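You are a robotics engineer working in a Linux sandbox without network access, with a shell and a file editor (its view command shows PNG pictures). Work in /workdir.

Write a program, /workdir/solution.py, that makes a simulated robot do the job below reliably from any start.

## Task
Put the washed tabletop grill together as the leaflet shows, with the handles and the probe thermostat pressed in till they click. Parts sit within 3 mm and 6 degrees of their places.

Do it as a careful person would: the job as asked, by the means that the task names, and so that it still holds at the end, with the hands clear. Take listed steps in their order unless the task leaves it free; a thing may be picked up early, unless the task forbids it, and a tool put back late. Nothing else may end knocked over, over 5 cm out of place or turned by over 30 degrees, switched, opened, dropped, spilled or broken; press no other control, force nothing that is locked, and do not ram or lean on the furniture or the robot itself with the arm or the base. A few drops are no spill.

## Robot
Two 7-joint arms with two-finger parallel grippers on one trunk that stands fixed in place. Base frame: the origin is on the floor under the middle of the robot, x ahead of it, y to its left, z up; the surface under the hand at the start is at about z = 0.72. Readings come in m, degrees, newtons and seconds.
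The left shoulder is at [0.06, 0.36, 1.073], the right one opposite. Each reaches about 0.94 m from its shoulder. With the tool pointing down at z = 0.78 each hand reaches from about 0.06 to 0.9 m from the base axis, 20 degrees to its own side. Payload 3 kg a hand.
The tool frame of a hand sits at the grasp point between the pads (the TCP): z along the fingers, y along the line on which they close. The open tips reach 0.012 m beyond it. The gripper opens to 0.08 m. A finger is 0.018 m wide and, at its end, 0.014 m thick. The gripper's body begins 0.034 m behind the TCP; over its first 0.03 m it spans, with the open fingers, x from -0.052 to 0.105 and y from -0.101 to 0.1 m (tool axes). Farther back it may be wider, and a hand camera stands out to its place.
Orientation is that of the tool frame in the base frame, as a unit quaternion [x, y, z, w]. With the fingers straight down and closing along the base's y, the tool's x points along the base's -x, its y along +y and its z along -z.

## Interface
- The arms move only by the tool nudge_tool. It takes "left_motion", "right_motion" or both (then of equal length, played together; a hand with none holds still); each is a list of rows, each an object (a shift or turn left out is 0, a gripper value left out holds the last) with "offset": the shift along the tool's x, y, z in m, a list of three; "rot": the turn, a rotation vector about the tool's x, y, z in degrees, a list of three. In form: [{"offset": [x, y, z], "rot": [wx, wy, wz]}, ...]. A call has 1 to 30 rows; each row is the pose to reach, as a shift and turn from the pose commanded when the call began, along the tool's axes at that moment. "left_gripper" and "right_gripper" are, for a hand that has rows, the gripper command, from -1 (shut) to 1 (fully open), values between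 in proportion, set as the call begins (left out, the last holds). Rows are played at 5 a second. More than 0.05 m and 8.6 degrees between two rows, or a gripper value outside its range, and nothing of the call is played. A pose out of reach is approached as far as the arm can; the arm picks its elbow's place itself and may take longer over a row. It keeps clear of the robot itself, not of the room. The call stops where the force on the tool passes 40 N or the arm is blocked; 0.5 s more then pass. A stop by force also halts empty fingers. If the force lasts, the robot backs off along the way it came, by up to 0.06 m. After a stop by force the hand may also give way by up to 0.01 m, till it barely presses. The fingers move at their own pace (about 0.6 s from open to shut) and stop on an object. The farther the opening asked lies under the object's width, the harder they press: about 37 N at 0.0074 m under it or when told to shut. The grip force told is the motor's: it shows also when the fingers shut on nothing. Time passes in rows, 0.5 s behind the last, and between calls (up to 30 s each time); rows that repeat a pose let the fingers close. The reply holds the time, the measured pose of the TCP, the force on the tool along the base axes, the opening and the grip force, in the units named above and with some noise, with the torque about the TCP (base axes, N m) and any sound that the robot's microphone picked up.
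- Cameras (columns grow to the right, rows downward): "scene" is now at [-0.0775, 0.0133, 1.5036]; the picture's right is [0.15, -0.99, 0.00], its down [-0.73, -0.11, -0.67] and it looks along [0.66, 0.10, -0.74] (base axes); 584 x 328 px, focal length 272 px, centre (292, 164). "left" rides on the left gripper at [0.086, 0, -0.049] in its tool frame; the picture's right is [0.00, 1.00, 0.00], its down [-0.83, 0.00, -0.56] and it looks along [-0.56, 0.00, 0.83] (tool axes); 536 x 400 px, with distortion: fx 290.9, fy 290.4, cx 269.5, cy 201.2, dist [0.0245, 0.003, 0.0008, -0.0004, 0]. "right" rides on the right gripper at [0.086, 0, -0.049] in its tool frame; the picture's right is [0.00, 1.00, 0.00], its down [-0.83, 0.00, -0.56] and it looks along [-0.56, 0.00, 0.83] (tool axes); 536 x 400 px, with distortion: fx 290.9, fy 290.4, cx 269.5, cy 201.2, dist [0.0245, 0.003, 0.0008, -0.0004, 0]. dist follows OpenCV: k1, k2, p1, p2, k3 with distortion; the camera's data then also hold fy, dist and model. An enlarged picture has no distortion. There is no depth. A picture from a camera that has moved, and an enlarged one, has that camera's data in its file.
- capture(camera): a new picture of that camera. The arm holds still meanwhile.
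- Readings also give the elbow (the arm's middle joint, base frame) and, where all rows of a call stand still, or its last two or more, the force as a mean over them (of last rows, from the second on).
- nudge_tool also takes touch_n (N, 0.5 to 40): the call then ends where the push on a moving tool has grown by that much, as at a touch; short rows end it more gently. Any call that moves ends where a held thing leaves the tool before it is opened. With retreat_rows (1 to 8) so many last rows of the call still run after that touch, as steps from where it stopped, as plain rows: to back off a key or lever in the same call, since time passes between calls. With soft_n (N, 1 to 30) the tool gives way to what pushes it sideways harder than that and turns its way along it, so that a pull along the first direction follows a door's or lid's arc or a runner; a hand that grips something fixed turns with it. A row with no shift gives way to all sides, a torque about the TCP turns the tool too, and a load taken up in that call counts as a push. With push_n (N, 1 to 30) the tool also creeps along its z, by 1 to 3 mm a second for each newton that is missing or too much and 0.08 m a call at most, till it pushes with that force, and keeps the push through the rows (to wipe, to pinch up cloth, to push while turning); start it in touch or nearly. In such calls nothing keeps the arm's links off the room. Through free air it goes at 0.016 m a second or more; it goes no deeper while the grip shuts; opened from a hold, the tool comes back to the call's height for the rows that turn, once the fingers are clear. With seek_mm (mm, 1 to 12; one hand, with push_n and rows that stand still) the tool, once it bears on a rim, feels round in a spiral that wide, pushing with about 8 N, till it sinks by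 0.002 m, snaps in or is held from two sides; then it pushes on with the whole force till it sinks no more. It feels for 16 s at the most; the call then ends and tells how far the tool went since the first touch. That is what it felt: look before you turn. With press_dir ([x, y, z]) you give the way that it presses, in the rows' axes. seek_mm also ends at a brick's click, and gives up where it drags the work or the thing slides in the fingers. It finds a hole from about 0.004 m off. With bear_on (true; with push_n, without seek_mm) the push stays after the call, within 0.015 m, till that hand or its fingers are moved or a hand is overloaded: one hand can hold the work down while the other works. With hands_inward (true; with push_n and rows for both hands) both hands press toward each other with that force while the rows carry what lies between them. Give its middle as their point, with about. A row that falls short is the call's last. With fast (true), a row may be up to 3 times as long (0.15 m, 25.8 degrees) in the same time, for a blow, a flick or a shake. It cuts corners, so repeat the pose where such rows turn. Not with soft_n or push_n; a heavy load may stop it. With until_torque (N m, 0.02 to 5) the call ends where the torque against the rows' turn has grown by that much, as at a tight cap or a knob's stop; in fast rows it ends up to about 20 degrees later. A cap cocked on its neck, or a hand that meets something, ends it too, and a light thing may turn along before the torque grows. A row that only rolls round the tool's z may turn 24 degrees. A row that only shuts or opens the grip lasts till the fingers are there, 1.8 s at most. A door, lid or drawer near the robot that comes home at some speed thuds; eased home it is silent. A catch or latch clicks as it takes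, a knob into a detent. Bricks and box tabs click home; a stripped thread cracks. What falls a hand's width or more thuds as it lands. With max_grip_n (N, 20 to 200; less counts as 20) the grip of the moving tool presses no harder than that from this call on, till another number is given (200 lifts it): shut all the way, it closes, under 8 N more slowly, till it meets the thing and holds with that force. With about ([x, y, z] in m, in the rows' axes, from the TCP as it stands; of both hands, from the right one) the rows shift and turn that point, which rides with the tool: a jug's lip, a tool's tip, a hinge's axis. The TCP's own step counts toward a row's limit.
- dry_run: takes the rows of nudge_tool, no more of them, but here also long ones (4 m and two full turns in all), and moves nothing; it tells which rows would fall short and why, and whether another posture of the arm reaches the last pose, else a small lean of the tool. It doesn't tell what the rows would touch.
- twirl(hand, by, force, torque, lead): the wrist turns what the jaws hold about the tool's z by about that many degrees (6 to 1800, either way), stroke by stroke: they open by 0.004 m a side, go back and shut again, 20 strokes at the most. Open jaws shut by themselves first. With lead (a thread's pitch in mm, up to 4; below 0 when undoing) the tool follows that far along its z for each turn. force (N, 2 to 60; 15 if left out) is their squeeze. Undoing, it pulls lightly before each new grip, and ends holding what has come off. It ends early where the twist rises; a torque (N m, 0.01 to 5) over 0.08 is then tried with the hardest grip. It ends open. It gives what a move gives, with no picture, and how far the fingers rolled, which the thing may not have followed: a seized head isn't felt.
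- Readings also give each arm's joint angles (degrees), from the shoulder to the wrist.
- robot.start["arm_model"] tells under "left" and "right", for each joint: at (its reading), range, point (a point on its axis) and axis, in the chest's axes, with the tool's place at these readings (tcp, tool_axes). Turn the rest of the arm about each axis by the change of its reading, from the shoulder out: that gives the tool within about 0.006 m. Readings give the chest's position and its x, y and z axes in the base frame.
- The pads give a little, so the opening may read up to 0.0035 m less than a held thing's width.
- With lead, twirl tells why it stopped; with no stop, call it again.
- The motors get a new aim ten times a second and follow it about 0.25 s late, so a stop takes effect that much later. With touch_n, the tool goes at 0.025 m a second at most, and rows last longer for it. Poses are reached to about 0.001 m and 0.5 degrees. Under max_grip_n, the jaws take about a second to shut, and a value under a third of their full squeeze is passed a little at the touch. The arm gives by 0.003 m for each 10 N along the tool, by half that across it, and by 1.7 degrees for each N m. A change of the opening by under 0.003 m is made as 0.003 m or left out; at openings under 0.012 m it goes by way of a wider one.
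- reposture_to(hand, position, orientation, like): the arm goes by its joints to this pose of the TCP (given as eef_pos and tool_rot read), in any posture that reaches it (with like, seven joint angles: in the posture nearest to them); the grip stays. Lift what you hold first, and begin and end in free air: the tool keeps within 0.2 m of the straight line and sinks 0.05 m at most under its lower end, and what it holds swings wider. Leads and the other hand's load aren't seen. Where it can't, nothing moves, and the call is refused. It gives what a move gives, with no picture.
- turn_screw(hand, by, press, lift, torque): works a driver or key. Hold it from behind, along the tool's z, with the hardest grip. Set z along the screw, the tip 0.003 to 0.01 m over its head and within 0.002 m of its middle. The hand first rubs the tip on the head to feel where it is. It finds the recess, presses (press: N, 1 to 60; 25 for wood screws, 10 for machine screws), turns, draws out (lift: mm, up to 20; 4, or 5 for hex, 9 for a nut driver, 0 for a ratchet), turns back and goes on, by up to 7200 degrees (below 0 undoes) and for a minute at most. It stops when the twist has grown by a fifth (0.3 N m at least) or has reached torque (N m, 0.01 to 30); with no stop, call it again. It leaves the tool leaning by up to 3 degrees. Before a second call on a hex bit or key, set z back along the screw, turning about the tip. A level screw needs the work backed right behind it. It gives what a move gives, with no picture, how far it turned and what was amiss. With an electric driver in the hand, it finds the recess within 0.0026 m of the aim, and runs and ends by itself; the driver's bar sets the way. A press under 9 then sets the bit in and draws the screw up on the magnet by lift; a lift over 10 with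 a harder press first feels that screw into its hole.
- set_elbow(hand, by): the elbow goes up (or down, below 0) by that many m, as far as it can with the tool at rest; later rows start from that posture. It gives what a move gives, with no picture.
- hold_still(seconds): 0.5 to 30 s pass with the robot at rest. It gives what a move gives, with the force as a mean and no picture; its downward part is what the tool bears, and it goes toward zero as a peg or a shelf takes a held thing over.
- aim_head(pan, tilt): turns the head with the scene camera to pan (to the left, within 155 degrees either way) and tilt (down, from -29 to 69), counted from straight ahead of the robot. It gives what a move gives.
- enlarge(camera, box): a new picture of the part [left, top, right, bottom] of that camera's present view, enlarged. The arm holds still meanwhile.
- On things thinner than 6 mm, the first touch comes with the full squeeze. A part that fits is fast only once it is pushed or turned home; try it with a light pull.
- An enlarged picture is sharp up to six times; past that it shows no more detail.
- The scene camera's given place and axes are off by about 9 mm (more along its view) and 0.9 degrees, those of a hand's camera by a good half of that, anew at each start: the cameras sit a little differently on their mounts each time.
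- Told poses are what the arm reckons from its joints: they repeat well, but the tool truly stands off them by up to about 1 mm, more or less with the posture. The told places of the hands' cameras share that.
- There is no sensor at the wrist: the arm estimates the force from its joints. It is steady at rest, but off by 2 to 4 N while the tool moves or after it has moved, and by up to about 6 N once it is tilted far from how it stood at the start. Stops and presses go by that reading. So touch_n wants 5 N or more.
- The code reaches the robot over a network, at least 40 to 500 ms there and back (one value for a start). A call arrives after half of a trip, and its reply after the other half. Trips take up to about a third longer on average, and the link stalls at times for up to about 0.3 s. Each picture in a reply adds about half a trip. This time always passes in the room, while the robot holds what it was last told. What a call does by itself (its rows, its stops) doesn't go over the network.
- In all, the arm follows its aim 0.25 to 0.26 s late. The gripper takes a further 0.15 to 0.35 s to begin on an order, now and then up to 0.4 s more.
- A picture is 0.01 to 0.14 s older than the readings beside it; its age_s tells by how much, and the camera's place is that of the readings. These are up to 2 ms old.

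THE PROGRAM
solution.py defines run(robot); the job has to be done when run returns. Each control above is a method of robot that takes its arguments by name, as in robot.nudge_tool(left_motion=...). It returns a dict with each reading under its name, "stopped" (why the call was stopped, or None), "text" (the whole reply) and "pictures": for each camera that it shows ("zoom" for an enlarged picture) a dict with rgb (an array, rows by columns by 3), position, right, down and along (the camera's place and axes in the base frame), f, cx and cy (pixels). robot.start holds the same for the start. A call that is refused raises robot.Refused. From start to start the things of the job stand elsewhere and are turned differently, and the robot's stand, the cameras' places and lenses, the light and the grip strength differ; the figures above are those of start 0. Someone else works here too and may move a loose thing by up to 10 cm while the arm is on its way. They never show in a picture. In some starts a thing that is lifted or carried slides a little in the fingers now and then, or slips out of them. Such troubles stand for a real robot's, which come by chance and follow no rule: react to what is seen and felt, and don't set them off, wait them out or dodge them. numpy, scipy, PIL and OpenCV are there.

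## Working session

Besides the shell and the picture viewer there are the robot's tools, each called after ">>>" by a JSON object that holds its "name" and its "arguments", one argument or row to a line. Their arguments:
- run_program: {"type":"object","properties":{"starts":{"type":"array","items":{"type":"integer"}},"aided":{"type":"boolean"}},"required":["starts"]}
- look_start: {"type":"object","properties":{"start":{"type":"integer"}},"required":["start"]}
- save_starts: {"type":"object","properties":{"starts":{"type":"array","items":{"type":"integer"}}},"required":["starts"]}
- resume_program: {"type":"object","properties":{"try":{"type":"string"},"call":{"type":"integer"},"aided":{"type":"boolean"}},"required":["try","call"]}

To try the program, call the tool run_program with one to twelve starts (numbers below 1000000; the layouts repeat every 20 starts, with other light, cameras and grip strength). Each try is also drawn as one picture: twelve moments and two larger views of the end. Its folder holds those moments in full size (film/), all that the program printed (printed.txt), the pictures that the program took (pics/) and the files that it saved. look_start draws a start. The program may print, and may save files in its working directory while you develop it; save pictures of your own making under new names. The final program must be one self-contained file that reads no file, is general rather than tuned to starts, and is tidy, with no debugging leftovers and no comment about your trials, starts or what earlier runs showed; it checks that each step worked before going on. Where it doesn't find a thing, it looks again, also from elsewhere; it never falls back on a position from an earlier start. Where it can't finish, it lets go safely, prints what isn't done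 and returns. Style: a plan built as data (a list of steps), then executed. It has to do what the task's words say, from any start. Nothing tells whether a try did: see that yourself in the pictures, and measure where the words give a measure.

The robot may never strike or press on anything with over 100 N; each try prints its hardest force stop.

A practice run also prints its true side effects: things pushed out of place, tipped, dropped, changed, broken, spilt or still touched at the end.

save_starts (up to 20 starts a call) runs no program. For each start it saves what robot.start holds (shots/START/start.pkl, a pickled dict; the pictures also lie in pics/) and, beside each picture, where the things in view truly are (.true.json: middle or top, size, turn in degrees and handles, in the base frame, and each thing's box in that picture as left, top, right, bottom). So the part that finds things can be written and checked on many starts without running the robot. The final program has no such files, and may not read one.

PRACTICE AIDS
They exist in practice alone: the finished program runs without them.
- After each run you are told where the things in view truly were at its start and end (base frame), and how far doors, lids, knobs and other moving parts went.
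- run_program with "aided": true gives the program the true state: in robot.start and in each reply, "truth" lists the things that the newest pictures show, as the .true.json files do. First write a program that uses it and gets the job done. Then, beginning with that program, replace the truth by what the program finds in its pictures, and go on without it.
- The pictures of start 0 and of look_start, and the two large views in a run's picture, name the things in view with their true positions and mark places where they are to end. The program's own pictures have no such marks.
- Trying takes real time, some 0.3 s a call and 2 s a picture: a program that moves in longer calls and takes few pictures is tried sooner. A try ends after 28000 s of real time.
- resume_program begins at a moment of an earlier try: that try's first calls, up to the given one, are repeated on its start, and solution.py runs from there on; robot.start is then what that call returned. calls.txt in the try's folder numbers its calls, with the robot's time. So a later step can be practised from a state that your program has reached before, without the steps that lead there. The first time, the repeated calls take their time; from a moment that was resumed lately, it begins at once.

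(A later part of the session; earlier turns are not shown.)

```bash
cd /workdir && wc -l src/*.py && ls runs | tail -20
```

```text
  111 src/a_head.py
  146 src/b_shape.py
  217 src/c_parts.py
  262 src/d_vision.py
  276 src/e_arm.py
   93 src/f_kinds.py
  104 src/g_bench.py
   96 src/h_planning.py
  465 src/i_job.py
   28 src/j_plan.py
 1798 total
012_start11
012_start13
012_start15
012_start16
012_start17
012_start19
012_start2
012_start4
012_start5
012_start7
012_start8
012_start9
013_start5
013_start8
014_start16
014_start17
014_start9
015_start16
015_start17
015_start5
```

```bash
cd /workdir && cat src/a_head.py src/b_shape.py src/c_parts.py
```

```text
"""Assembles the tabletop grill shown on the leaflet.

Every part is known by its shape. The hand cameras find it on the table, measure it in the fingers and measure the
place where it belongs; the steps of the leaflet are the list PLAN at the end of this file.
Lengths are in metres and angles in degrees, except that shapes and their places are given in millimetres.
"""
import functools
import itertools
import re
from dataclasses import dataclass, field

import cv2
import numpy as np
from scipy.linalg import block_diag
from scipy.ndimage import gaussian_filter1d
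from scipy.spatial.transform import Rotation

MM = 0.001
X, Y, Z = np.eye(3)
OPEN = 80.0             # the widest opening of a hand, mm
TABLE_HEIGHT = 0.72


class Trouble(Exception):
    """A step did not go as planned."""


class Lost(Trouble):
    """A part is not where it should be."""

    def __init__(self, part, how):
        super().__init__("the %s %s" % (part.kind.name, how))
        self.part = part


# ---------------------------------------------------------------------------------------------------------- poses

def turn(x=0.0, y=0.0, z=0.0):
    """The pose of a pure turn, given as a rotation vector in degrees."""
    pose = np.eye(4)
    pose[:3, :3] = cv2.Rodrigues(np.radians([float(x), float(y), float(z)]))[0]
    return pose


def shift(x=0.0, y=0.0, z=0.0):
    pose = np.eye(4)
    pose[:3, 3] = x, y, z
    return pose


def mm(x=0.0, y=0.0, z=0.0):
    return shift(x * MM, y * MM, z * MM)


def inv(pose):
    out = np.eye(4)
    out[:3, :3] = pose[:3, :3].T
    out[:3, 3] = -pose[:3, :3].T @ pose[:3, 3]
    return out


def apply(pose, points):
    return np.asarray(points) @ pose[:3, :3].T + pose[:3, 3]


def unit(v):
    return v / np.maximum(np.linalg.norm(v, axis=-1, keepdims=True), 1e-12)


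def as_pose(step):
    """The pose for six numbers: a shift and a rotation vector in radians."""
    return shift(*step[:3]) @ turn(*np.degrees(step[3:6]))


def as_step(pose):
    return np.r_[pose[:3, 3], Rotation.from_matrix(pose[:3, :3]).as_rotvec()]


def apart(a, b):
    """The distance and the angle between two poses."""
    step = as_step(inv(a) @ b)
    return np.linalg.norm(step[:3]), np.degrees(np.linalg.norm(step[3:]))


def heading(pose):
    return np.degrees(np.arctan2(pose[1, 0], pose[0, 0]))


def lean(pose):
    return np.degrees(np.arccos(np.clip(abs(pose[2, 2]), 0, 1)))


def spread(x, y, z, roll, pitch, yaw, about=np.eye(4)):
    """How far a pose may be off: millimetres along, and degrees round, the axes of a frame given in that pose."""
    axes, point = about[:3, :3], about[:3, 3]
    steps = np.block([[axes, np.cross(point, axes.T).T], [np.zeros((3, 3)), axes]])
    return steps * np.r_[np.array([x, y, z]) * MM, np.radians([roll, pitch, yaw])]


def around(centre, radius):
    """Points that span the room round a centre."""
    return np.array(centre) + radius * np.vstack([np.eye(3), -np.eye(3)]) * (1, 1, 0.4)


def turns(*angles):
    return [turn(z=angle) for angle in angles]


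DOWN = turn(y=180)


# --------------------------------------------------------------------------------------------------------- shapes

class Shape:
    """A rigid thing as points along its edges, and convex solids that hide what lies behind them.

    An edge with a radius stands for a round rod or a rounded corner, of which only the outline shows. An edge may
    have a side that is known to be the brighter one.
    """
    SIDES = 10

    def __init__(self, spacing=2.5):
        self.spacing = spacing
        self.edges = []
        self.planes = np.zeros((0, self.SIDES, 4))
        self.frame = np.zeros((0, 3))
        self.filling = np.zeros((0, 3))

    def add(self, points, tangents, radius=0.0, faces=((0, 0, 0), (0, 0, 0)), bright=(0, 0, 0), glare=0, mark=0):
        rows = np.zeros((len(points), 18))
        rows[:, 0:3], rows[:, 3:6], rows[:, 6] = points * MM, tangents, radius * MM
        rows[:, 7:13], rows[:, 13:16], rows[:, 16], rows[:, 17] = np.ravel(faces), bright, glare, mark
        self.edges = np.vstack([self.edges, rows]) if len(self.edges) else rows

    def line(self, a, b, **look):
        a, b = np.array(a, float), np.array(b, float)
        length = np.linalg.norm(b - a)
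        count = max(int(length / self.spacing + 0.37), min(3, int(length + 0.37)), 1)
        self.add(a + np.outer((np.arange(count) + 0.5) / count, b - a), unit(b - a), **look)

    def loop(self, corners, inside=0, **look):
        """A closed flat outline; inside is 1 where it encloses something brighter and -1 for something darker."""
        corners = np.array(corners, float)
        for a, b in zip(corners, np.roll(corners, -1, 0)):
            inward, along = corners.mean(0) - a, unit(b - a)
            self.line(a, b, bright=inside * unit(inward - along * (inward @ along)), **look)

    def rectangle(self, xs, ys, z, **look):
        self.loop([(xs[0], ys[0], z), (xs[1], ys[0], z), (xs[1], ys[1], z), (xs[0], ys[1], z)], **look)

    def circle(self, centre, size, axis=Z, inside=0, **look):
        u = unit(np.cross(axis, Y))
        v = np.cross(axis, u)
        count = max(12, int(np.pi * size / self.spacing + 0.37))
        angle = np.arange(count)[:, None] * 2 * np.pi / count
        outward = np.cos(angle) * u + np.sin(angle) * v
        self.add(np.array(centre) + outward * size / 2, np.cross(axis, outward), bright=-inside * outward, **look)

    def prism(self, outline, depth):
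        """A solid: a flat convex outline swept along the vector depth."""
        outline, depth = np.array(outline, float) * MM, np.array(depth, float) * MM
        corners = np.vstack([outline, outline + depth])
        normals = unit(np.vstack([np.cross(np.roll(outline, -1, 0) - outline, depth), -depth, depth]))
        anchors = np.vstack([outline, outline[0], outline[0] + depth])
        normals *= np.sign(np.sum(normals * (anchors - corners.mean(0)), 1, keepdims=True))
        planes = np.c_[normals, np.sum(normals * anchors, 1)]
        self.planes = np.concatenate([self.planes, planes[np.arange(self.SIDES) % len(planes)][None]])
        bottom, top = np.split(corners, 2)
        for a, b in zip([*bottom, *top, *bottom], [*np.roll(bottom, 1, 0), *np.roll(top, 1, 0), *top]):
            self.frame = np.vstack([self.frame, np.linspace(a, b, int(np.linalg.norm(b - a) / 0.008) + 2)])
        self.filling = np.vstack([self.filling, 0.6 * corners + 0.4 * corners.mean(0)])

    def block(self, xs, ys, zs):
        self.prism([(xs[0], ys[0], zs[0]), (xs[1], ys[0], zs[0]), (xs[1], ys[1], zs[0]), (xs[0], ys[1], zs[0])],
                   (0, 0, zs[1] - zs[0]))

    def rod(self, a, b, size, **look):
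        a, b = np.array(a, float), np.array(b, float)
        along = unit(b - a)
        u = unit(np.cross(along, X if abs(along[0]) < 0.9 else Y))
        angle = np.arange(8)[:, None] * np.pi / 4
        self.prism(a + size / 2 * (np.cos(angle) * u + np.sin(angle) * np.cross(along, u)), b - a)
        self.line(a, b, radius=size / 2, **look)

    def box(self, xs, ys, zs, rounding=0.0, **look):
        """A solid box with its twelve edges."""
        self.block(*[(low + 0.3 * rounding, high - 0.3 * rounding) for low, high in (xs, ys, zs)])
        inner = np.array([xs, ys, zs], float) + (rounding, -rounding)
        for axis, i, j in itertools.product(range(3), range(2), range(2)):
            u, v = (axis + 1) % 3, (axis + 2) % 3
            ends = np.zeros((2, 3))
            ends[:, axis], ends[:, u], ends[:, v] = inner[axis], inner[u, i], inner[v, j]
            faces = np.eye(3)[u] * (2 * i - 1), np.eye(3)[v] * (2 * j - 1)
            self.line(*ends, radius=rounding, faces=faces, **look)

    def outline(self, eye):
        """The edges as they face an eye in the shape's frame: points, tangents, brighter sides and marks."""
        e = self.edges
        sharp = e[e[:, 6] == 0]
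        parts = [np.c_[sharp[:, 0:6], sharp[:, 13:16], sharp[:, 17]]]
        e = e[e[:, 6] > 0]
        ray = eye - e[:, 0:3]
        ray -= e[:, 3:6] * np.sum(ray * e[:, 3:6], 1, keepdims=True)
        sine = np.minimum(e[:, 6:7] / np.maximum(np.linalg.norm(ray, axis=1, keepdims=True), 1e-9), 1)
        for side in (1, -1):
            outward = side * np.cross(e[:, 3:6], unit(ray)) * np.sqrt(1 - sine ** 2) + unit(ray) * sine
            shows = (np.sum(outward * e[:, 7:10], 1) >= 0) & (np.sum(outward * e[:, 10:13], 1) >= 0)
            rows = np.c_[e[:, 0:3] + outward * e[:, 6:7], e[:, 3:6], -outward * e[:, 16:17], e[:, 17]]
            parts.append(rows[shows])
        rows = np.vstack(parts)
        return rows[:, 0:3], rows[:, 3:6], rows[:, 6:9], rows[:, 9]

    def hides(self, eye, points, margin):
        """Which of the points, given in the shape's frame, are hidden from the eye by the solids grown by margin."""
        if not len(self.planes) or not len(points) or self.beside(np.vstack([eye, points])):
            return np.zeros(len(points), bool)
        normals = self.planes[..., :3]
        room = (self.planes[..., 3] + margin - normals @ eye)[..., None]
        rate = normals @ (points - eye).T
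        rate[np.abs(rate) < 1e-12] = 1e-12
        at = room / rate
        enters = np.where(rate < 0, at, 0).max(1)
        leaves = np.where(rate > 0, at, 1).min(1)
        return (enters < leaves).any(0)

    def bounds(self):
        return np.array([self.frame.min(0), self.frame.max(0)])

    def middle(self):
        return self.bounds.mean(0)

    def size(self):
        return np.linalg.norm(self.bounds[1] - self.bounds[0])

    def beside(self, points):
        """Whether all the points lie beyond one side of the shape's bounds."""
        return np.any(points.min(0) > self.bounds[1] + MM) or np.any(points.max(0) < self.bounds[0] - MM)

    def distance(self, points, most):
        """How far the nearest of the points, given in the shape's frame, is from the solids; below zero within."""
        points = points[np.all((points > self.bounds[0] - most) & (points < self.bounds[1] + most), 1)]
        return (self.planes[..., :3] @ points.T - self.planes[..., 3:]).max(1).min(initial=most)


def room_between(bodies, others, most=0.02):
    """The least distance between two lists of (shape, pose), as far as it is under most."""
    for (a, pose_a), (b, pose_b) in itertools.product(bodies, others):
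        if np.linalg.norm(apply(pose_a, a.middle) - apply(pose_b, b.middle)) < (a.size + b.size) / 2 + most:
            relative = inv(pose_a) @ pose_b
            most = min(most, a.distance(apply(relative, b.frame), max(most, 0)),
                       b.distance(apply(inv(relative), a.frame), max(most, 0)))
    return most


def housing_shape():
    s = Shape(3)
    s.rectangle((-78, 78), (-118, 118), 62)
    s.rectangle((-78, 78), (-118, 118), 38.2)
    s.rectangle((84.85, 93.15), (-121.5, 121.5), 62, inside=-1)
    s.rectangle((-97, -81), (-16, 16), 62, inside=-1)
    s.loop([(-100, -39, 9.4), (-100, 39, 9.4), (-100, 39, 34.1), (-100, -39, 34.1)])
    s.box((-104, -100), (-108, -68), (10, 38))
    s.circle((-104, -88, 24), 8, axis=X)
    s.block((-80, 80), (-120, 120), (4, 38))
    for side in (1, -1):
        s.line((-93, 140 * side, 62), (93, 140 * side, 62))
        s.line((100 * side, -133, 62), (100 * side, 133, 62))
        s.block((-96, 96), sorted((118 * side, 140 * side)), (4, 62))
        s.block(sorted((78 * side, 100 * side)), (-136, 136), (4, 62))
        s.rectangle((-66.5, 76.5), (124.85 * side, 133.15 * side), 62, inside=-1)
        s.block((-48, 48), sorted((140 * side, 164 * side)), (38, 50))
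        s.line((-48, 164 * side, 50), (48, 164 * side, 50))
        s.rod((12 * side, -74, 38), (12 * side, -74, 50), 6)
        s.circle((12 * side, -74, 53), 3.2)
        for end in (1, -1):
            s.line((48 * end, 140 * side, 50), (48 * end, 164 * side, 50))
            s.circle((34 * end, 153 * side, 50), 8.5, inside=-1)
            s.rod((55 * end, 95 * side, 38), (55 * end, 95 * side, 52), 8)
            s.circle((55 * end, 95 * side, 55), 4.8)
    return s


def chute_shape():
    s = Shape(1.5)
    s.block((-9, 9), (-20, 20), (24, 26))
    s.block((-5.1, 5.1), (-13, 13), (0, 24))
    s.rectangle((-9, 9), (-20, 20), 26, inside=1)
    s.rectangle((-5.3, 5.3), (-16.3, 16.3), 26, inside=-1)
    s.rectangle((-9, 9), (-20, 20), 24)
    s.rectangle((-5.1, 5.1), (-13, 13), 0)
    for i, j in itertools.product((1, -1), repeat=2):
        s.line((5.1 * i, 13 * j, 0), (7 * i, 15 * j, 24))
    return s


def reflector_shape():
    s = Shape(3)
    s.block((-70, 70), (-110, 110), (0, 1.3))
    s.box((-1.5, 1.5), (-20, 20), (1.3, 19))
    s.rectangle((-70, 70), (-110, 110), 11)
    s.rectangle((-68, 68), (-108, 108), 11)
    s.rectangle((-70, 70), (-110, 110), 0)
    for side in (1, -1):
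        s.block(sorted((70 * side, 68 * side)), (-110, 110), (0, 11))
        s.block((-70, 70), sorted((110 * side, 108 * side)), (0, 11))
        s.circle((12 * side, -74, 1.3), 9.2, mark=1)
        for end in (1, -1):
            s.circle((55 * side, 95 * end, 1.3), 10.8)
    return s


def insulator_shape():
    s = Shape(1.5)
    s.rod((0, 0, 0), (0, 0, 26), 18)
    for z in (0, 26):
        s.circle((0, 0, z), 18, inside=z > 0)
        s.circle((0, 0, z), 9, inside=-1)
    return s


def element_shape():
    s = Shape(2)
    s.box((-22, 22), (-12, 12), (0, 22))
    s.box((-11.7, 11.7), (147.5, 155.6), (0, 8.2))
    s.rod((-20, 153.4, 12.1), (20, 153.4, 12.1), 6.6, glare=-1)
    for side, x in ((1, 30.3), (-1, -34.1)):
        s.circle((12 * side, 0, 22), 7.4, inside=-1)
        s.rod((12 * side, 12, 12.1), (12 * side, 20, 12.1), 6.6, glare=-1)
        s.rod((17 * side, 27.2, 12.1), (26 * side, 32.9, 12.1), 6.6, glare=-1)
        s.rod((x, 47, 12.1), (x, 137, 12.1), 6.6, glare=-1)
    return s


def plate_shape():
    s = Shape(3)
    s.block((-79.5, 81), (-120, 120), (10, 14))
    s.box((77, 81), (-120, 120), (10, 26))
    s.rectangle((-74, 74), (-113, 113), 0)
    s.loop([(-72, 0, 14), (-50.7, 12.3, 14), (-50.7, -12.3, 14)], inside=1, mark=1)
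    for side in (1, -1):
        s.box((-81, -77), sorted((12 * side, 120 * side)), (10, 26))
        s.box((-77, 77), sorted((116 * side, 120 * side)), (10, 26))
        s.block(sorted((74 * side, 71.5 * side)), (-113, 113), (0, 10))
        s.block((-74, 74), sorted((113 * side, 110.5 * side)), (0, 10))
    return s


def handle_shape():
    s = Shape(2)
    s.box((-43, 43), (-8, 8), (34, 46), rounding=2.5, glare=-1)
    for side in (1, -1):
        s.rod((34 * side, 0, 12), (34 * side, 0, 34), 14, glare=-1)
        s.circle((34 * side, 0, 12), 14, inside=-1)
        s.block((34 * side - 2, 34 * side + 2), (-2, 2), (0, 12))
    return s


def side_guard_shape():
    s = Shape(2)
    s.prism([(-70, -1, 0), (70, -1, 0), (70, -1, 62), (-15, -1, 62), (-70, -1, 30)], (0, 2, 0))
    s.box((1, 13), (-1, 1), (62, 70), mark=1)
    s.box((63, 70), (-1, 1), (62, 70), mark=1)
    for y in (1, -1):
        for a, b in (((70, 20), (70, 62)), ((63, 62), (13, 62)), ((1, 62), (-15, 62)), ((-15, 62), (-70, 30)),
                     ((-70, 30), (-70, 20))):
            s.line((a[0], y, a[1]), (b[0], y, b[1]))
    return s


def back_guard_shape():
    s = Shape(2.5)
    s.block((-120, 120), (-1, 1), (0, 70))
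    for y in (1, -1):
        s.line((-120, y, 70), (120, y, 70))
        for x in (120, -120):
            s.line((x, y, 20), (x, y, 70), mark=1)
    return s


def warmer_shape():
    s = Shape(3)
    s.block((-23, 23), (-139, 139), (10, 11.5))
    for side in (1, -1):
        s.box(sorted((23 * side, 21.5 * side)), (-139, 139), (10, 20))
        s.box((-23, 23), sorted((139 * side, 137.5 * side)), (0, 11.5), mark=1)
    return s


def thermostat_shape():
    s = Shape(2)
    s.box((-60, 0), (-20, 20), (0, 28), rounding=4, glare=-1)
    s.rod((0, 0, 14), (33, 0, 14), 5)
    s.rod((-35.8, 0, 28), (-35.8, 0, 35.7), 30.3, glare=1)
    s.circle((-35.8, 0, 36.2), 29.8, inside=1, mark=1)
    s.rectangle((-35.8, -23.2), (-1.8, 1.8), 36.4, inside=-1, mark=1)
    return s


def cup_shape():
    s = Shape(2)
    s.block((-27, 48.4), (-35.3, 35.3), (0.8, 2.7))
    s.box((-31.4, -27.7), (-44, 44), (0, 26), rounding=0.8, glare=-1)
    s.box((-51.5, -29), (-10.7, 10.7), (14, 22.3), rounding=3, glare=-1, mark=1)
    s.line((49.5, -30, 19.5), (49.5, 30, 19.5), radius=0.5, faces=(X, Z), glare=-1)
    s.line((48, -30, 2), (48, 30, 2), radius=2, faces=(X, -Z), glare=-1)
    for side in (1, -1):
        s.block((-27, 48.4), sorted((35.2 * side, 35.8 * side)), (2, 19.4))
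        s.block(sorted((11.5 + 36.8 * side, 11.5 + 37.3 * side)), (-34, 34), (2, 19.4))
        s.line((-20, 34.9 * side, 19.7), (44, 34.9 * side, 19.7), bright=side * Y)
        s.line((11.5 + 36.5 * side, -30, 19.7), (11.5 + 36.5 * side, 30, 19.7), bright=side * X)
        s.line((-20, 36.5 * side, 19.5), (44, 36.5 * side, 19.5), radius=0.5, faces=(side * Y, Z), glare=-1)
        s.line((-20, 35 * side, 2), (44, 35 * side, 2), radius=2, faces=(side * Y, -Z), glare=-1)
        s.line((44, 31 * side, 3), (44, 31 * side, 19), radius=6, faces=(side * Y, X), glare=-1)
    return s


@functools.cache
def finger_shape(gap):
    """Both fingers in the tool's frame, at an opening in whole millimetres."""
    s = Shape(3)
    for side in (1, -1):
        near = gap / 2
        s.block((-9, 9), sorted((near * side, (near + 14) * side)), (-7, 12))
        s.prism([(-10.5, (near + y) * side, z) for y, z in ((1, -7), (15, -7), (28, -34), (6, -34))], (21, 0, 0))
    return s


def palm_shape():
    """The gripper's body, the box on its one side, the camera on its stalk, and the wrist."""
    s = Shape()
    s.prism([(-20, -101, -33.5), (20, -101, -33.5), (33, -101, -110), (-33, -101, -110)], (0, 202, 0))
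    s.block((-53, -20), (-18, 18), (-88, -44.5))
    s.block((68, 105), (-16, 16), (-88, -48.5))
    s.prism([(25, -7, -90), (70, -7, -62), (70, -7, -85), (25, -7, -112)], (0, 14, 0))
    s.block((-68, 68), (-68, 68), (-260, -107))
    return s


def surroundings_shape():
    """In the housing's frame: the leaflet's stand, the cloths, the wall at the left and the corner at the right."""
    s = Shape()
    s.prism([(237, -310, 0), (400, -310, 270), (400, -310, 0)], (0, 450, 0))
    s.prism([(226, 140, 0), (285, 140, 100), (400, 140, 100), (400, 140, 0)], (0, 443, 0))
    s.block((-500, 400), (583, 800), (0, 600))
    s.block((108, 400), (-900, -638), (0, 600))
    return s


def top_shape():
    """A level top that is wider than any reach."""
    s = Shape()
    s.block((-300, 300), (-700, 700), (-20, 0))
    return s


def pad_shape():
    """The outline of the black pads of the open hand, as its own camera sees them."""
    s = Shape(1)
    for side in (1, -1):
        near, far = (OPEN / 2 + 2.5) * side, (OPEN / 2 + 8.28) * side
        s.line((9.46, near, 8.52), (9.46, far - 0.7 * side, 8.52), bright=Z)
        s.line((9.46, far, 7.5), (9.46, far, -5.27), bright=side * Y)
        s.line((8.5, far, -5.27), (-9.46, far, -5.27), bright=side * Y)
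        s.line((-9.46, near, -5.27), (-9.46, far - side, -5.27), bright=-X)
    return s


HOUSING, PADS, PALM = housing_shape(), pad_shape(), palm_shape()
SURROUNDINGS, TOP = surroundings_shape(), top_shape()
```

```bash
cd /workdir && cat src/d_vision.py
```

```text
# --------------------------------------------------------------------------------------------------------- vision

class View:
    """A picture without distortion. Its camera's told pose is mended by the shared array mount."""

    def __init__(self, picture, mount=None, blockers=()):
        self.rgb = np.ascontiguousarray(picture["rgb"])
        self.smooth = cv2.GaussianBlur(self.rgb.astype(np.float32), (0, 0), 0.7)
        self.focal = picture["f"]
        self.centre = np.array([picture["cx"], picture["cy"]]) - 0.5
        self.size = np.array(self.rgb.shape[1::-1])
        u, _, v = np.linalg.svd(np.c_[picture["right"], picture["down"], picture["along"]])
        self.told = shift(*picture["position"])
        self.told[:3, :3] = u @ v
        self.mount = np.eye(4) if mount is None else mount
        self.blockers = list(blockers)
        self.usual = float(np.median(self.smooth[::3, ::3].max(2)))
        grain = cv2.Sobel(self.smooth, cv2.CV_32F, 1, 0, scale=1 / 8)
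        self.grain = max(float(np.percentile(np.linalg.norm(grain[::3, ::3], axis=2), 30)), 0.3)

    @property
    def pose(self):
        return self.told @ self.mount

    def project(self, points):
        local = apply(inv(self.pose), points)
        return self.focal * local[..., :2] / np.maximum(local[..., 2:], 1e-3) + self.centre

    def shows(self, points, border=4, others=()):
        """Which points lie in the picture and are hidden by nothing that is known."""
        pixels = self.project(points)
        seen = np.all((pixels > border) & (pixels < self.size - 1 - border), -1)
        for shape, pose in self.blockers + list(others):
            back = inv(pose)
            seen[seen] = ~shape.hides(apply(back, self.pose[:3, 3]), apply(back, points[seen]), 0.4 * MM)
        return seen

    def sample(self, pixels, image=None):
        pixels = pixels.astype(np.float32)
        image = self.smooth if image is None else image
        return cv2.remap(image, pixels[..., 0], pixels[..., 1], cv2.INTER_LINEAR, borderMode=cv2.BORDER_REPLICATE)

    def colours(self, points):
        return self.sample(self.project(np.reshape(points, (1, -1, 3))))[0]

    def ground(self, pixels, height):
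        """Where the rays through the pixels meet a level plane."""
        pixels = np.atleast_2d(pixels)
        rays = np.c_[(pixels - self.centre) / self.focal, np.ones(len(pixels))] @ self.pose[:3, :3].T
        return self.pose[:3, 3] + rays * ((height - self.pose[2, 3]) / np.minimum(rays[:, 2:], -0.05))


class Edges:
    """The edges of a shape that a view should show, and the picture's contrast across each of them.

    Offsets are counted in pixels, or in steps of FINEST where the pixels are finer than the shapes are exact.
    """
    STEP, FINEST = 0.5, 0.4 * MM

    def __init__(self, view, shape, pose, reach, others=()):
        to_camera = inv(view.pose) @ pose
        eye = inv(to_camera)[:3, 3]
        points, tangents, bright, marks = shape.outline(eye)
        seen = np.linalg.norm(np.cross(unit(points - eye), tangents), axis=1) > 0.25
        seen[seen] = view.shows(apply(pose, points[seen]), others=others)
        seen[seen] = ~shape.hides(eye, points[seen], -0.12 * MM)
        self.index, self.count = np.flatnonzero(seen), int(seen.sum())
        points, tangents, bright, self.marks = points[seen], tangents[seen], bright[seen], marks[seen]
        self.pixels = view.project(apply(pose, points))
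        along = unit(view.project(apply(pose, points + tangents * 1e-4)) - self.pixels)
        self.normals = along[:, ::-1] * (-1, 1)
        local = apply(to_camera, points)
        coarse = np.maximum(self.FINEST * view.focal / local[:, 2:], 1)
        pull = np.c_[self.normals, -np.sum(self.normals * local[:, :2], 1) / local[:, 2]]
        pull *= view.focal / local[:, 2:] / coarse
        self.by_camera = -np.c_[pull, np.cross(local, pull)]
        pull = pull @ to_camera[:3, :3]
        self.by_pose = np.c_[pull, np.cross(points, pull)]
        self.polarity = np.sign(np.round(np.sum(pull * bright, 1), 6))
        self.floor = 1.2 * view.grain + 0.8
        self.offsets = np.arange(-int(reach / self.STEP) - 1, int(reach / self.STEP) + 2) * self.STEP
        self.contrast = np.zeros((self.count, len(self.offsets)))
        if self.count:
            across = np.r_[self.offsets - self.STEP, self.offsets[-2:] + self.STEP]
            line = self.pixels[:, None] + across[:, None] * (coarse * self.normals)[:, None]
            colour = sum(view.sample(line + k * (coarse * along)[:, None]) for k in (-1.5, 0, 1.5)) / 3
            change = (colour[:, 2:] - colour[:, :-2]) / (2 * self.STEP)
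            self.contrast = np.linalg.norm(change, axis=2)
            self.contrast[change.sum(2) * self.polarity[:, None] < 0] = 0

    def response(self):
        return self.contrast ** 2 / (self.contrast ** 2 + (2.5 * self.floor) ** 2)

    def nearest(self, width):
        """For each edge point the offset of the best edge near it, in pixels, and how clear that edge is."""
        c = self.contrast
        peaks = (c[:, 1:-1] >= c[:, :-2]) & (c[:, 1:-1] > c[:, 2:]) & (c[:, 1:-1] > self.floor)
        merit = peaks * np.sqrt(c[:, 1:-1]) * np.exp(-0.5 * (self.offsets[1:-1] / width) ** 2)
        rows, best = np.arange(self.count), merit.argmax(1) + 1
        left, top, right = (c[rows, best + k] for k in (-1, 0, 1))
        part = np.clip(0.5 * (left - right) / np.minimum(left - 2 * top + right, -1e-6), -0.5, 0.5)
        return self.offsets[best] + part * self.STEP, peaks.any(1) * self.response()[rows, best]

    def weigh(self, width):
        """Offsets, and weights for them that fade where an edge lies farther off than width."""
        offsets, clear = self.nearest(width)
        return offsets, clear / (1 + (2 * offsets / width) ** 2) ** 2


@dataclass
class Fit:
    pose: np.ndarray
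    score: float
    count: int


def coarse_fit(shape, pose, views, doubt, others):
    """The pose within the doubt at which the edges meet the most contrast."""
    rng = np.random.default_rng(0)
    probes = [Edges(view, shape, pose, 0, others) for view in views]
    reaches = [min(2.5 * np.percentile(np.linalg.norm(e.by_pose @ doubt, axis=1), 90) + 3, 70) if e.count else 0
               for e in probes]
    if max(reaches) < 5:
        return pose
    found = [Edges(view, shape, pose, max(reaches), others) for view in views]
    response = np.vstack([e.response() for e in found])
    slopes = np.vstack([e.by_pose for e in found]) @ doubt / Edges.STEP
    keep = np.linspace(0, len(response) - 1, min(len(response), 400)).astype(int)
    response, slopes = response[keep], slopes[keep]
    response -= gaussian_filter1d(response, 12, axis=1, mode="nearest") * 0.7
    middle, rows = response.shape[1] // 2, np.arange(len(response))
    steps = np.vstack([np.zeros(6), rng.normal(size=(3000, 6)) * 1.1])
    for blur, scatter in zip(np.geomspace(max(max(reaches) / 8, 1.2), 1.2, 5), np.geomspace(0.4, 0.04, 5)):
        blurred = gaussian_filter1d(response, blur, axis=1, mode="nearest")
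        at = np.clip(np.rint(steps @ slopes.T).astype(int) + middle, 0, 2 * middle)
        merit = blurred[rows, at].mean(1) * (1 - 0.004 * np.sum(steps ** 2, 1))
        best = steps[np.argsort(-merit)[:25]]
        steps = np.vstack([best, np.repeat(best, 40, 0) + rng.normal(size=(1000, 6)) * scatter])
    return pose @ as_pose(doubt @ best[0])


def fit(shape, pose, views, doubt, others=()):
    """Fits a shape's edges to the views, beginning at a pose that may be off by the doubt."""
    start, trust = pose, np.linalg.inv(doubt @ doubt.T)
    pose = coarse_fit(shape, pose, views, doubt, others)
    for width in (3.0, 2.0, 1.5, 1.2, 1.0, 1.0):
        matrix, vector = trust.copy(), -trust @ as_step(inv(start) @ pose)
        hits, marks = [], []
        for view in views:
            edges = Edges(view, shape, pose, 2 * width + 0.5, others)
            offsets, weights = edges.weigh(width)
            weights *= min(1, 100 / max(edges.count, 1))
            matrix += edges.by_pose.T @ (edges.by_pose * weights[:, None])
            vector += edges.by_pose.T @ (weights * offsets)
            hits.append(edges.nearest(width)[1] * np.exp(-(offsets / 1.3) ** 4))
            marks.append(edges.marks > 0)
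        pose = pose @ as_pose(np.linalg.solve(matrix, vector))
    hits, marks = np.concatenate(hits), np.concatenate(marks)
    weights = 1 + marks * 0.3 * len(hits) / max(marks.sum(), 8)
    return Fit(pose, hits @ weights / max(weights.sum(), 30), len(hits))


def edge_maps(view, centre, half, step):
    """For the picture laid flat on a level grid: how well edges answer in 24 directions, by their sign or not."""
    axis = (np.arange(4 * half + 2) - 2 * half - 0.5) * step / 2
    pixels = view.project(np.stack([*np.meshgrid(axis, axis), np.zeros((len(axis),) * 2)], -1) + centre)
    inside = np.all((pixels > 2) & (pixels < view.size - 3), -1)
    pitch = step / 2 * view.focal / np.linalg.norm(view.pose[:3, 3] - centre)
    flat = view.sample(pixels, cv2.GaussianBlur(view.smooth, (0, 0), max(0.4 * pitch, 0.3)))
    dx, dy = (cv2.Sobel(flat, cv2.CV_32F, k, 1 - k, scale=1 / 8 / pitch) for k in (1, 0))
    dx, dy, power, *double = (cv2.resize(inside * image.sum(2), None, fx=0.5, fy=0.5, interpolation=cv2.INTER_AREA)
                              for image in (dx, dy, dx * dx + dy * dy, dx * dx - dy * dy, 2 * dx * dy))
    double = double / (power + (1.5 + 1.5 * view.grain) ** 2)

    @functools.cache
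    def answer(signed, sector):
        angle = sector * np.pi / 12
        edge = np.maximum(double[0] * np.cos(2 * angle) + double[1] * np.sin(2 * angle), 0).astype(np.float32)
        if signed:
            edge *= dx * np.cos(angle) + dy * np.sin(angle) > 0
        return cv2.GaussianBlur(edge, (0, 0), 0.8) - 0.7 * cv2.blur(edge, (13, 13))
    return answer


def search(view, shape, rest, centre, radius, grid, sweep=360.0, keep=5):
    """Candidates for a shape's pose, found by sliding the edges that show from above over the picture laid flat.

    rest is the shape's pose on its support. It is turned about the upright through the sweep, in degrees, and moved
    within the radius round the centre; grid is the step in millimetres.
    """
    points, tangents, bright, _ = shape.outline(apply(inv(rest), Z))
    eyes = [apply(inv(rest), (x, y, 1)) for x, y in itertools.product((0.2, -0.2), repeat=2)]
    used = sum(shape.hides(eye, points, -0.12 * MM) for eye in eyes) <= 1
    points, tangents, bright = apply(rest, points), tangents @ rest[:3, :3].T, bright @ rest[:3, :3].T
    used = np.flatnonzero(used & (abs(tangents[:, 2]) < 0.7))
    used = used[np.linspace(0, len(used) - 1, min(len(used), 130)).astype(int)]
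    points, tangents, bright = points[used], tangents[used], bright[used]
    signed = np.linalg.norm(bright[:, :2], axis=1) > 0.3
    facing = np.where(signed, np.arctan2(bright[:, 1], bright[:, 0]), np.arctan2(tangents[:, 0], -tangents[:, 1]))
    sides = np.where(abs(tangents[:, 0]) > abs(tangents[:, 1]), points[:, 1] > 0, 2 + (points[:, 0] > 0))

    step, extent = grid * MM, np.linalg.norm(points[:, :2], axis=1).max()
    inner, margin = int(radius / step), int(extent / step) + 2
    levels = np.rint((points[:, 2].max() - points[:, 2]) / (3.5 * step)).astype(int)
    maps = {level: edge_maps(view, centre + Z * points[levels == level, 2].mean(), inner + margin, step)
            for level in set(levels)}

    size, turns = 2 * inner + 1, int(np.radians(sweep) * extent / (1.6 * step)) + 1
    best, best_yaw = np.full((size, size), -1, np.float32), np.zeros((size, size))
    for yaw in ((np.arange(turns) + 0.5) / turns - 0.5) * sweep:
        offsets = np.rint(apply(turn(z=yaw), points)[:, :2] / step).astype(int) + margin
        sectors = np.rint((facing + np.radians(yaw)) * 12 / np.pi).astype(int) % np.where(signed, 24, 12)
        sums = np.zeros((4, size, size), np.float32)
        for (i, j), side, level, sign, sector in zip(offsets, sides, levels, signed, sectors):
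            sums[side] += maps[level](sign, sector)[j:j + size, i:i + size]
        total = np.sqrt(np.maximum(sums, 0)).sum(0)
        best_yaw[total > best] = yaw
        np.maximum(best, total, out=best)
    rows, columns = np.nonzero((best == cv2.dilate(best, np.ones((7, 7)))) & (best > 0))
    order = np.argsort(-best[rows, columns])[:keep]
    return [shift(*centre) @ shift((i - inner) * step, (j - inner) * step) @ turn(z=best_yaw[j, i]) @ rest
            for j, i in zip(rows[order], columns[order])]


def calibrate(pad_view, shape, pose, doubt, views, sightings):
    """Finds how a camera truly sits on its hand, from views of one standing shape and a view of the pads.

    sightings are the shape's poses as each view alone gives them. The views' shared mount is changed in place.
    Returns the shape's pose, a factor for the focal length, and how far the views stray from their told poses.
    """
    mount, start, factor, pads_show = pad_view.mount, pose, 1.0, False
    told = [view.told for view in (pad_view, *views)]
    for view, sighting in zip(views, sightings):
        view.told = pose @ inv(sighting) @ view.told
    views = [pad_view, *views]
    allowed = np.diag(block_diag(doubt, spread(6, 6, 9, 1, 1, 1), 0.005, spread(0.1, 0.1, 0.1, 0.15, 0.15, 0.15),
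                                 *[spread(0.6, 0.6, 0.6, 0.08, 0.08, 0.08)] * len(sightings)))
    for stage, width in enumerate((3.0, 3.0, 2.0, 2.0, 2.0, 1.5, 1.2, 1.0, 1.0)):
        if stage == 3:
            pads = fit(PADS, pad_view.tool, [pad_view], spread(1.5, 1.5, 2, 0.1, 0.1, 0.2))
            pads_show = pads.score > 0.65 and apart(pads.pose, pad_view.tool)[0] < 6 * MM
            pad_view.told = pad_view.tool @ inv(pads.pose) @ pad_view.told
        state = np.concatenate([as_step(inv(start) @ pose), as_step(mount), [factor - 1]]
                               + [as_step(inv(first) @ view.told) for first, view in zip(told, views)])
        matrix, vector = np.diag(allowed ** -2), -state / allowed ** 2
        for i, view in list(enumerate(views))[not pads_show:]:
            edges = Edges(view, shape, pose, 2 * width + 0.5) if i else Edges(view, PADS, view.tool, 2 * width + 0.5)
            offsets, weights = edges.weigh(width)
            slopes = np.zeros((edges.count, len(allowed)))
            slopes[:, 0:6] = edges.by_pose * (i > 0)
            slopes[:, 6:12] = slopes[:, 13 + 6 * i:19 + 6 * i] = edges.by_camera
            slopes[:, 12] = np.sum((edges.pixels - view.centre) * edges.normals, 1)
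            matrix += 4 * slopes.T @ (slopes * weights[:, None])
            vector += 4 * slopes.T @ (weights * offsets)
        step = np.linalg.solve(matrix, vector)
        pose, mount[:], factor = pose @ as_pose(step[0:6]), mount @ as_pose(step[6:12]), factor * (1 + step[12])
        for i, view in enumerate(views):
            view.told = view.told @ as_pose(step[13 + 6 * i:19 + 6 * i])
            view.focal *= 1 + step[12]
    return pose, factor, max(apart(first, view.told)[0] for first, view in zip(told, views))
```

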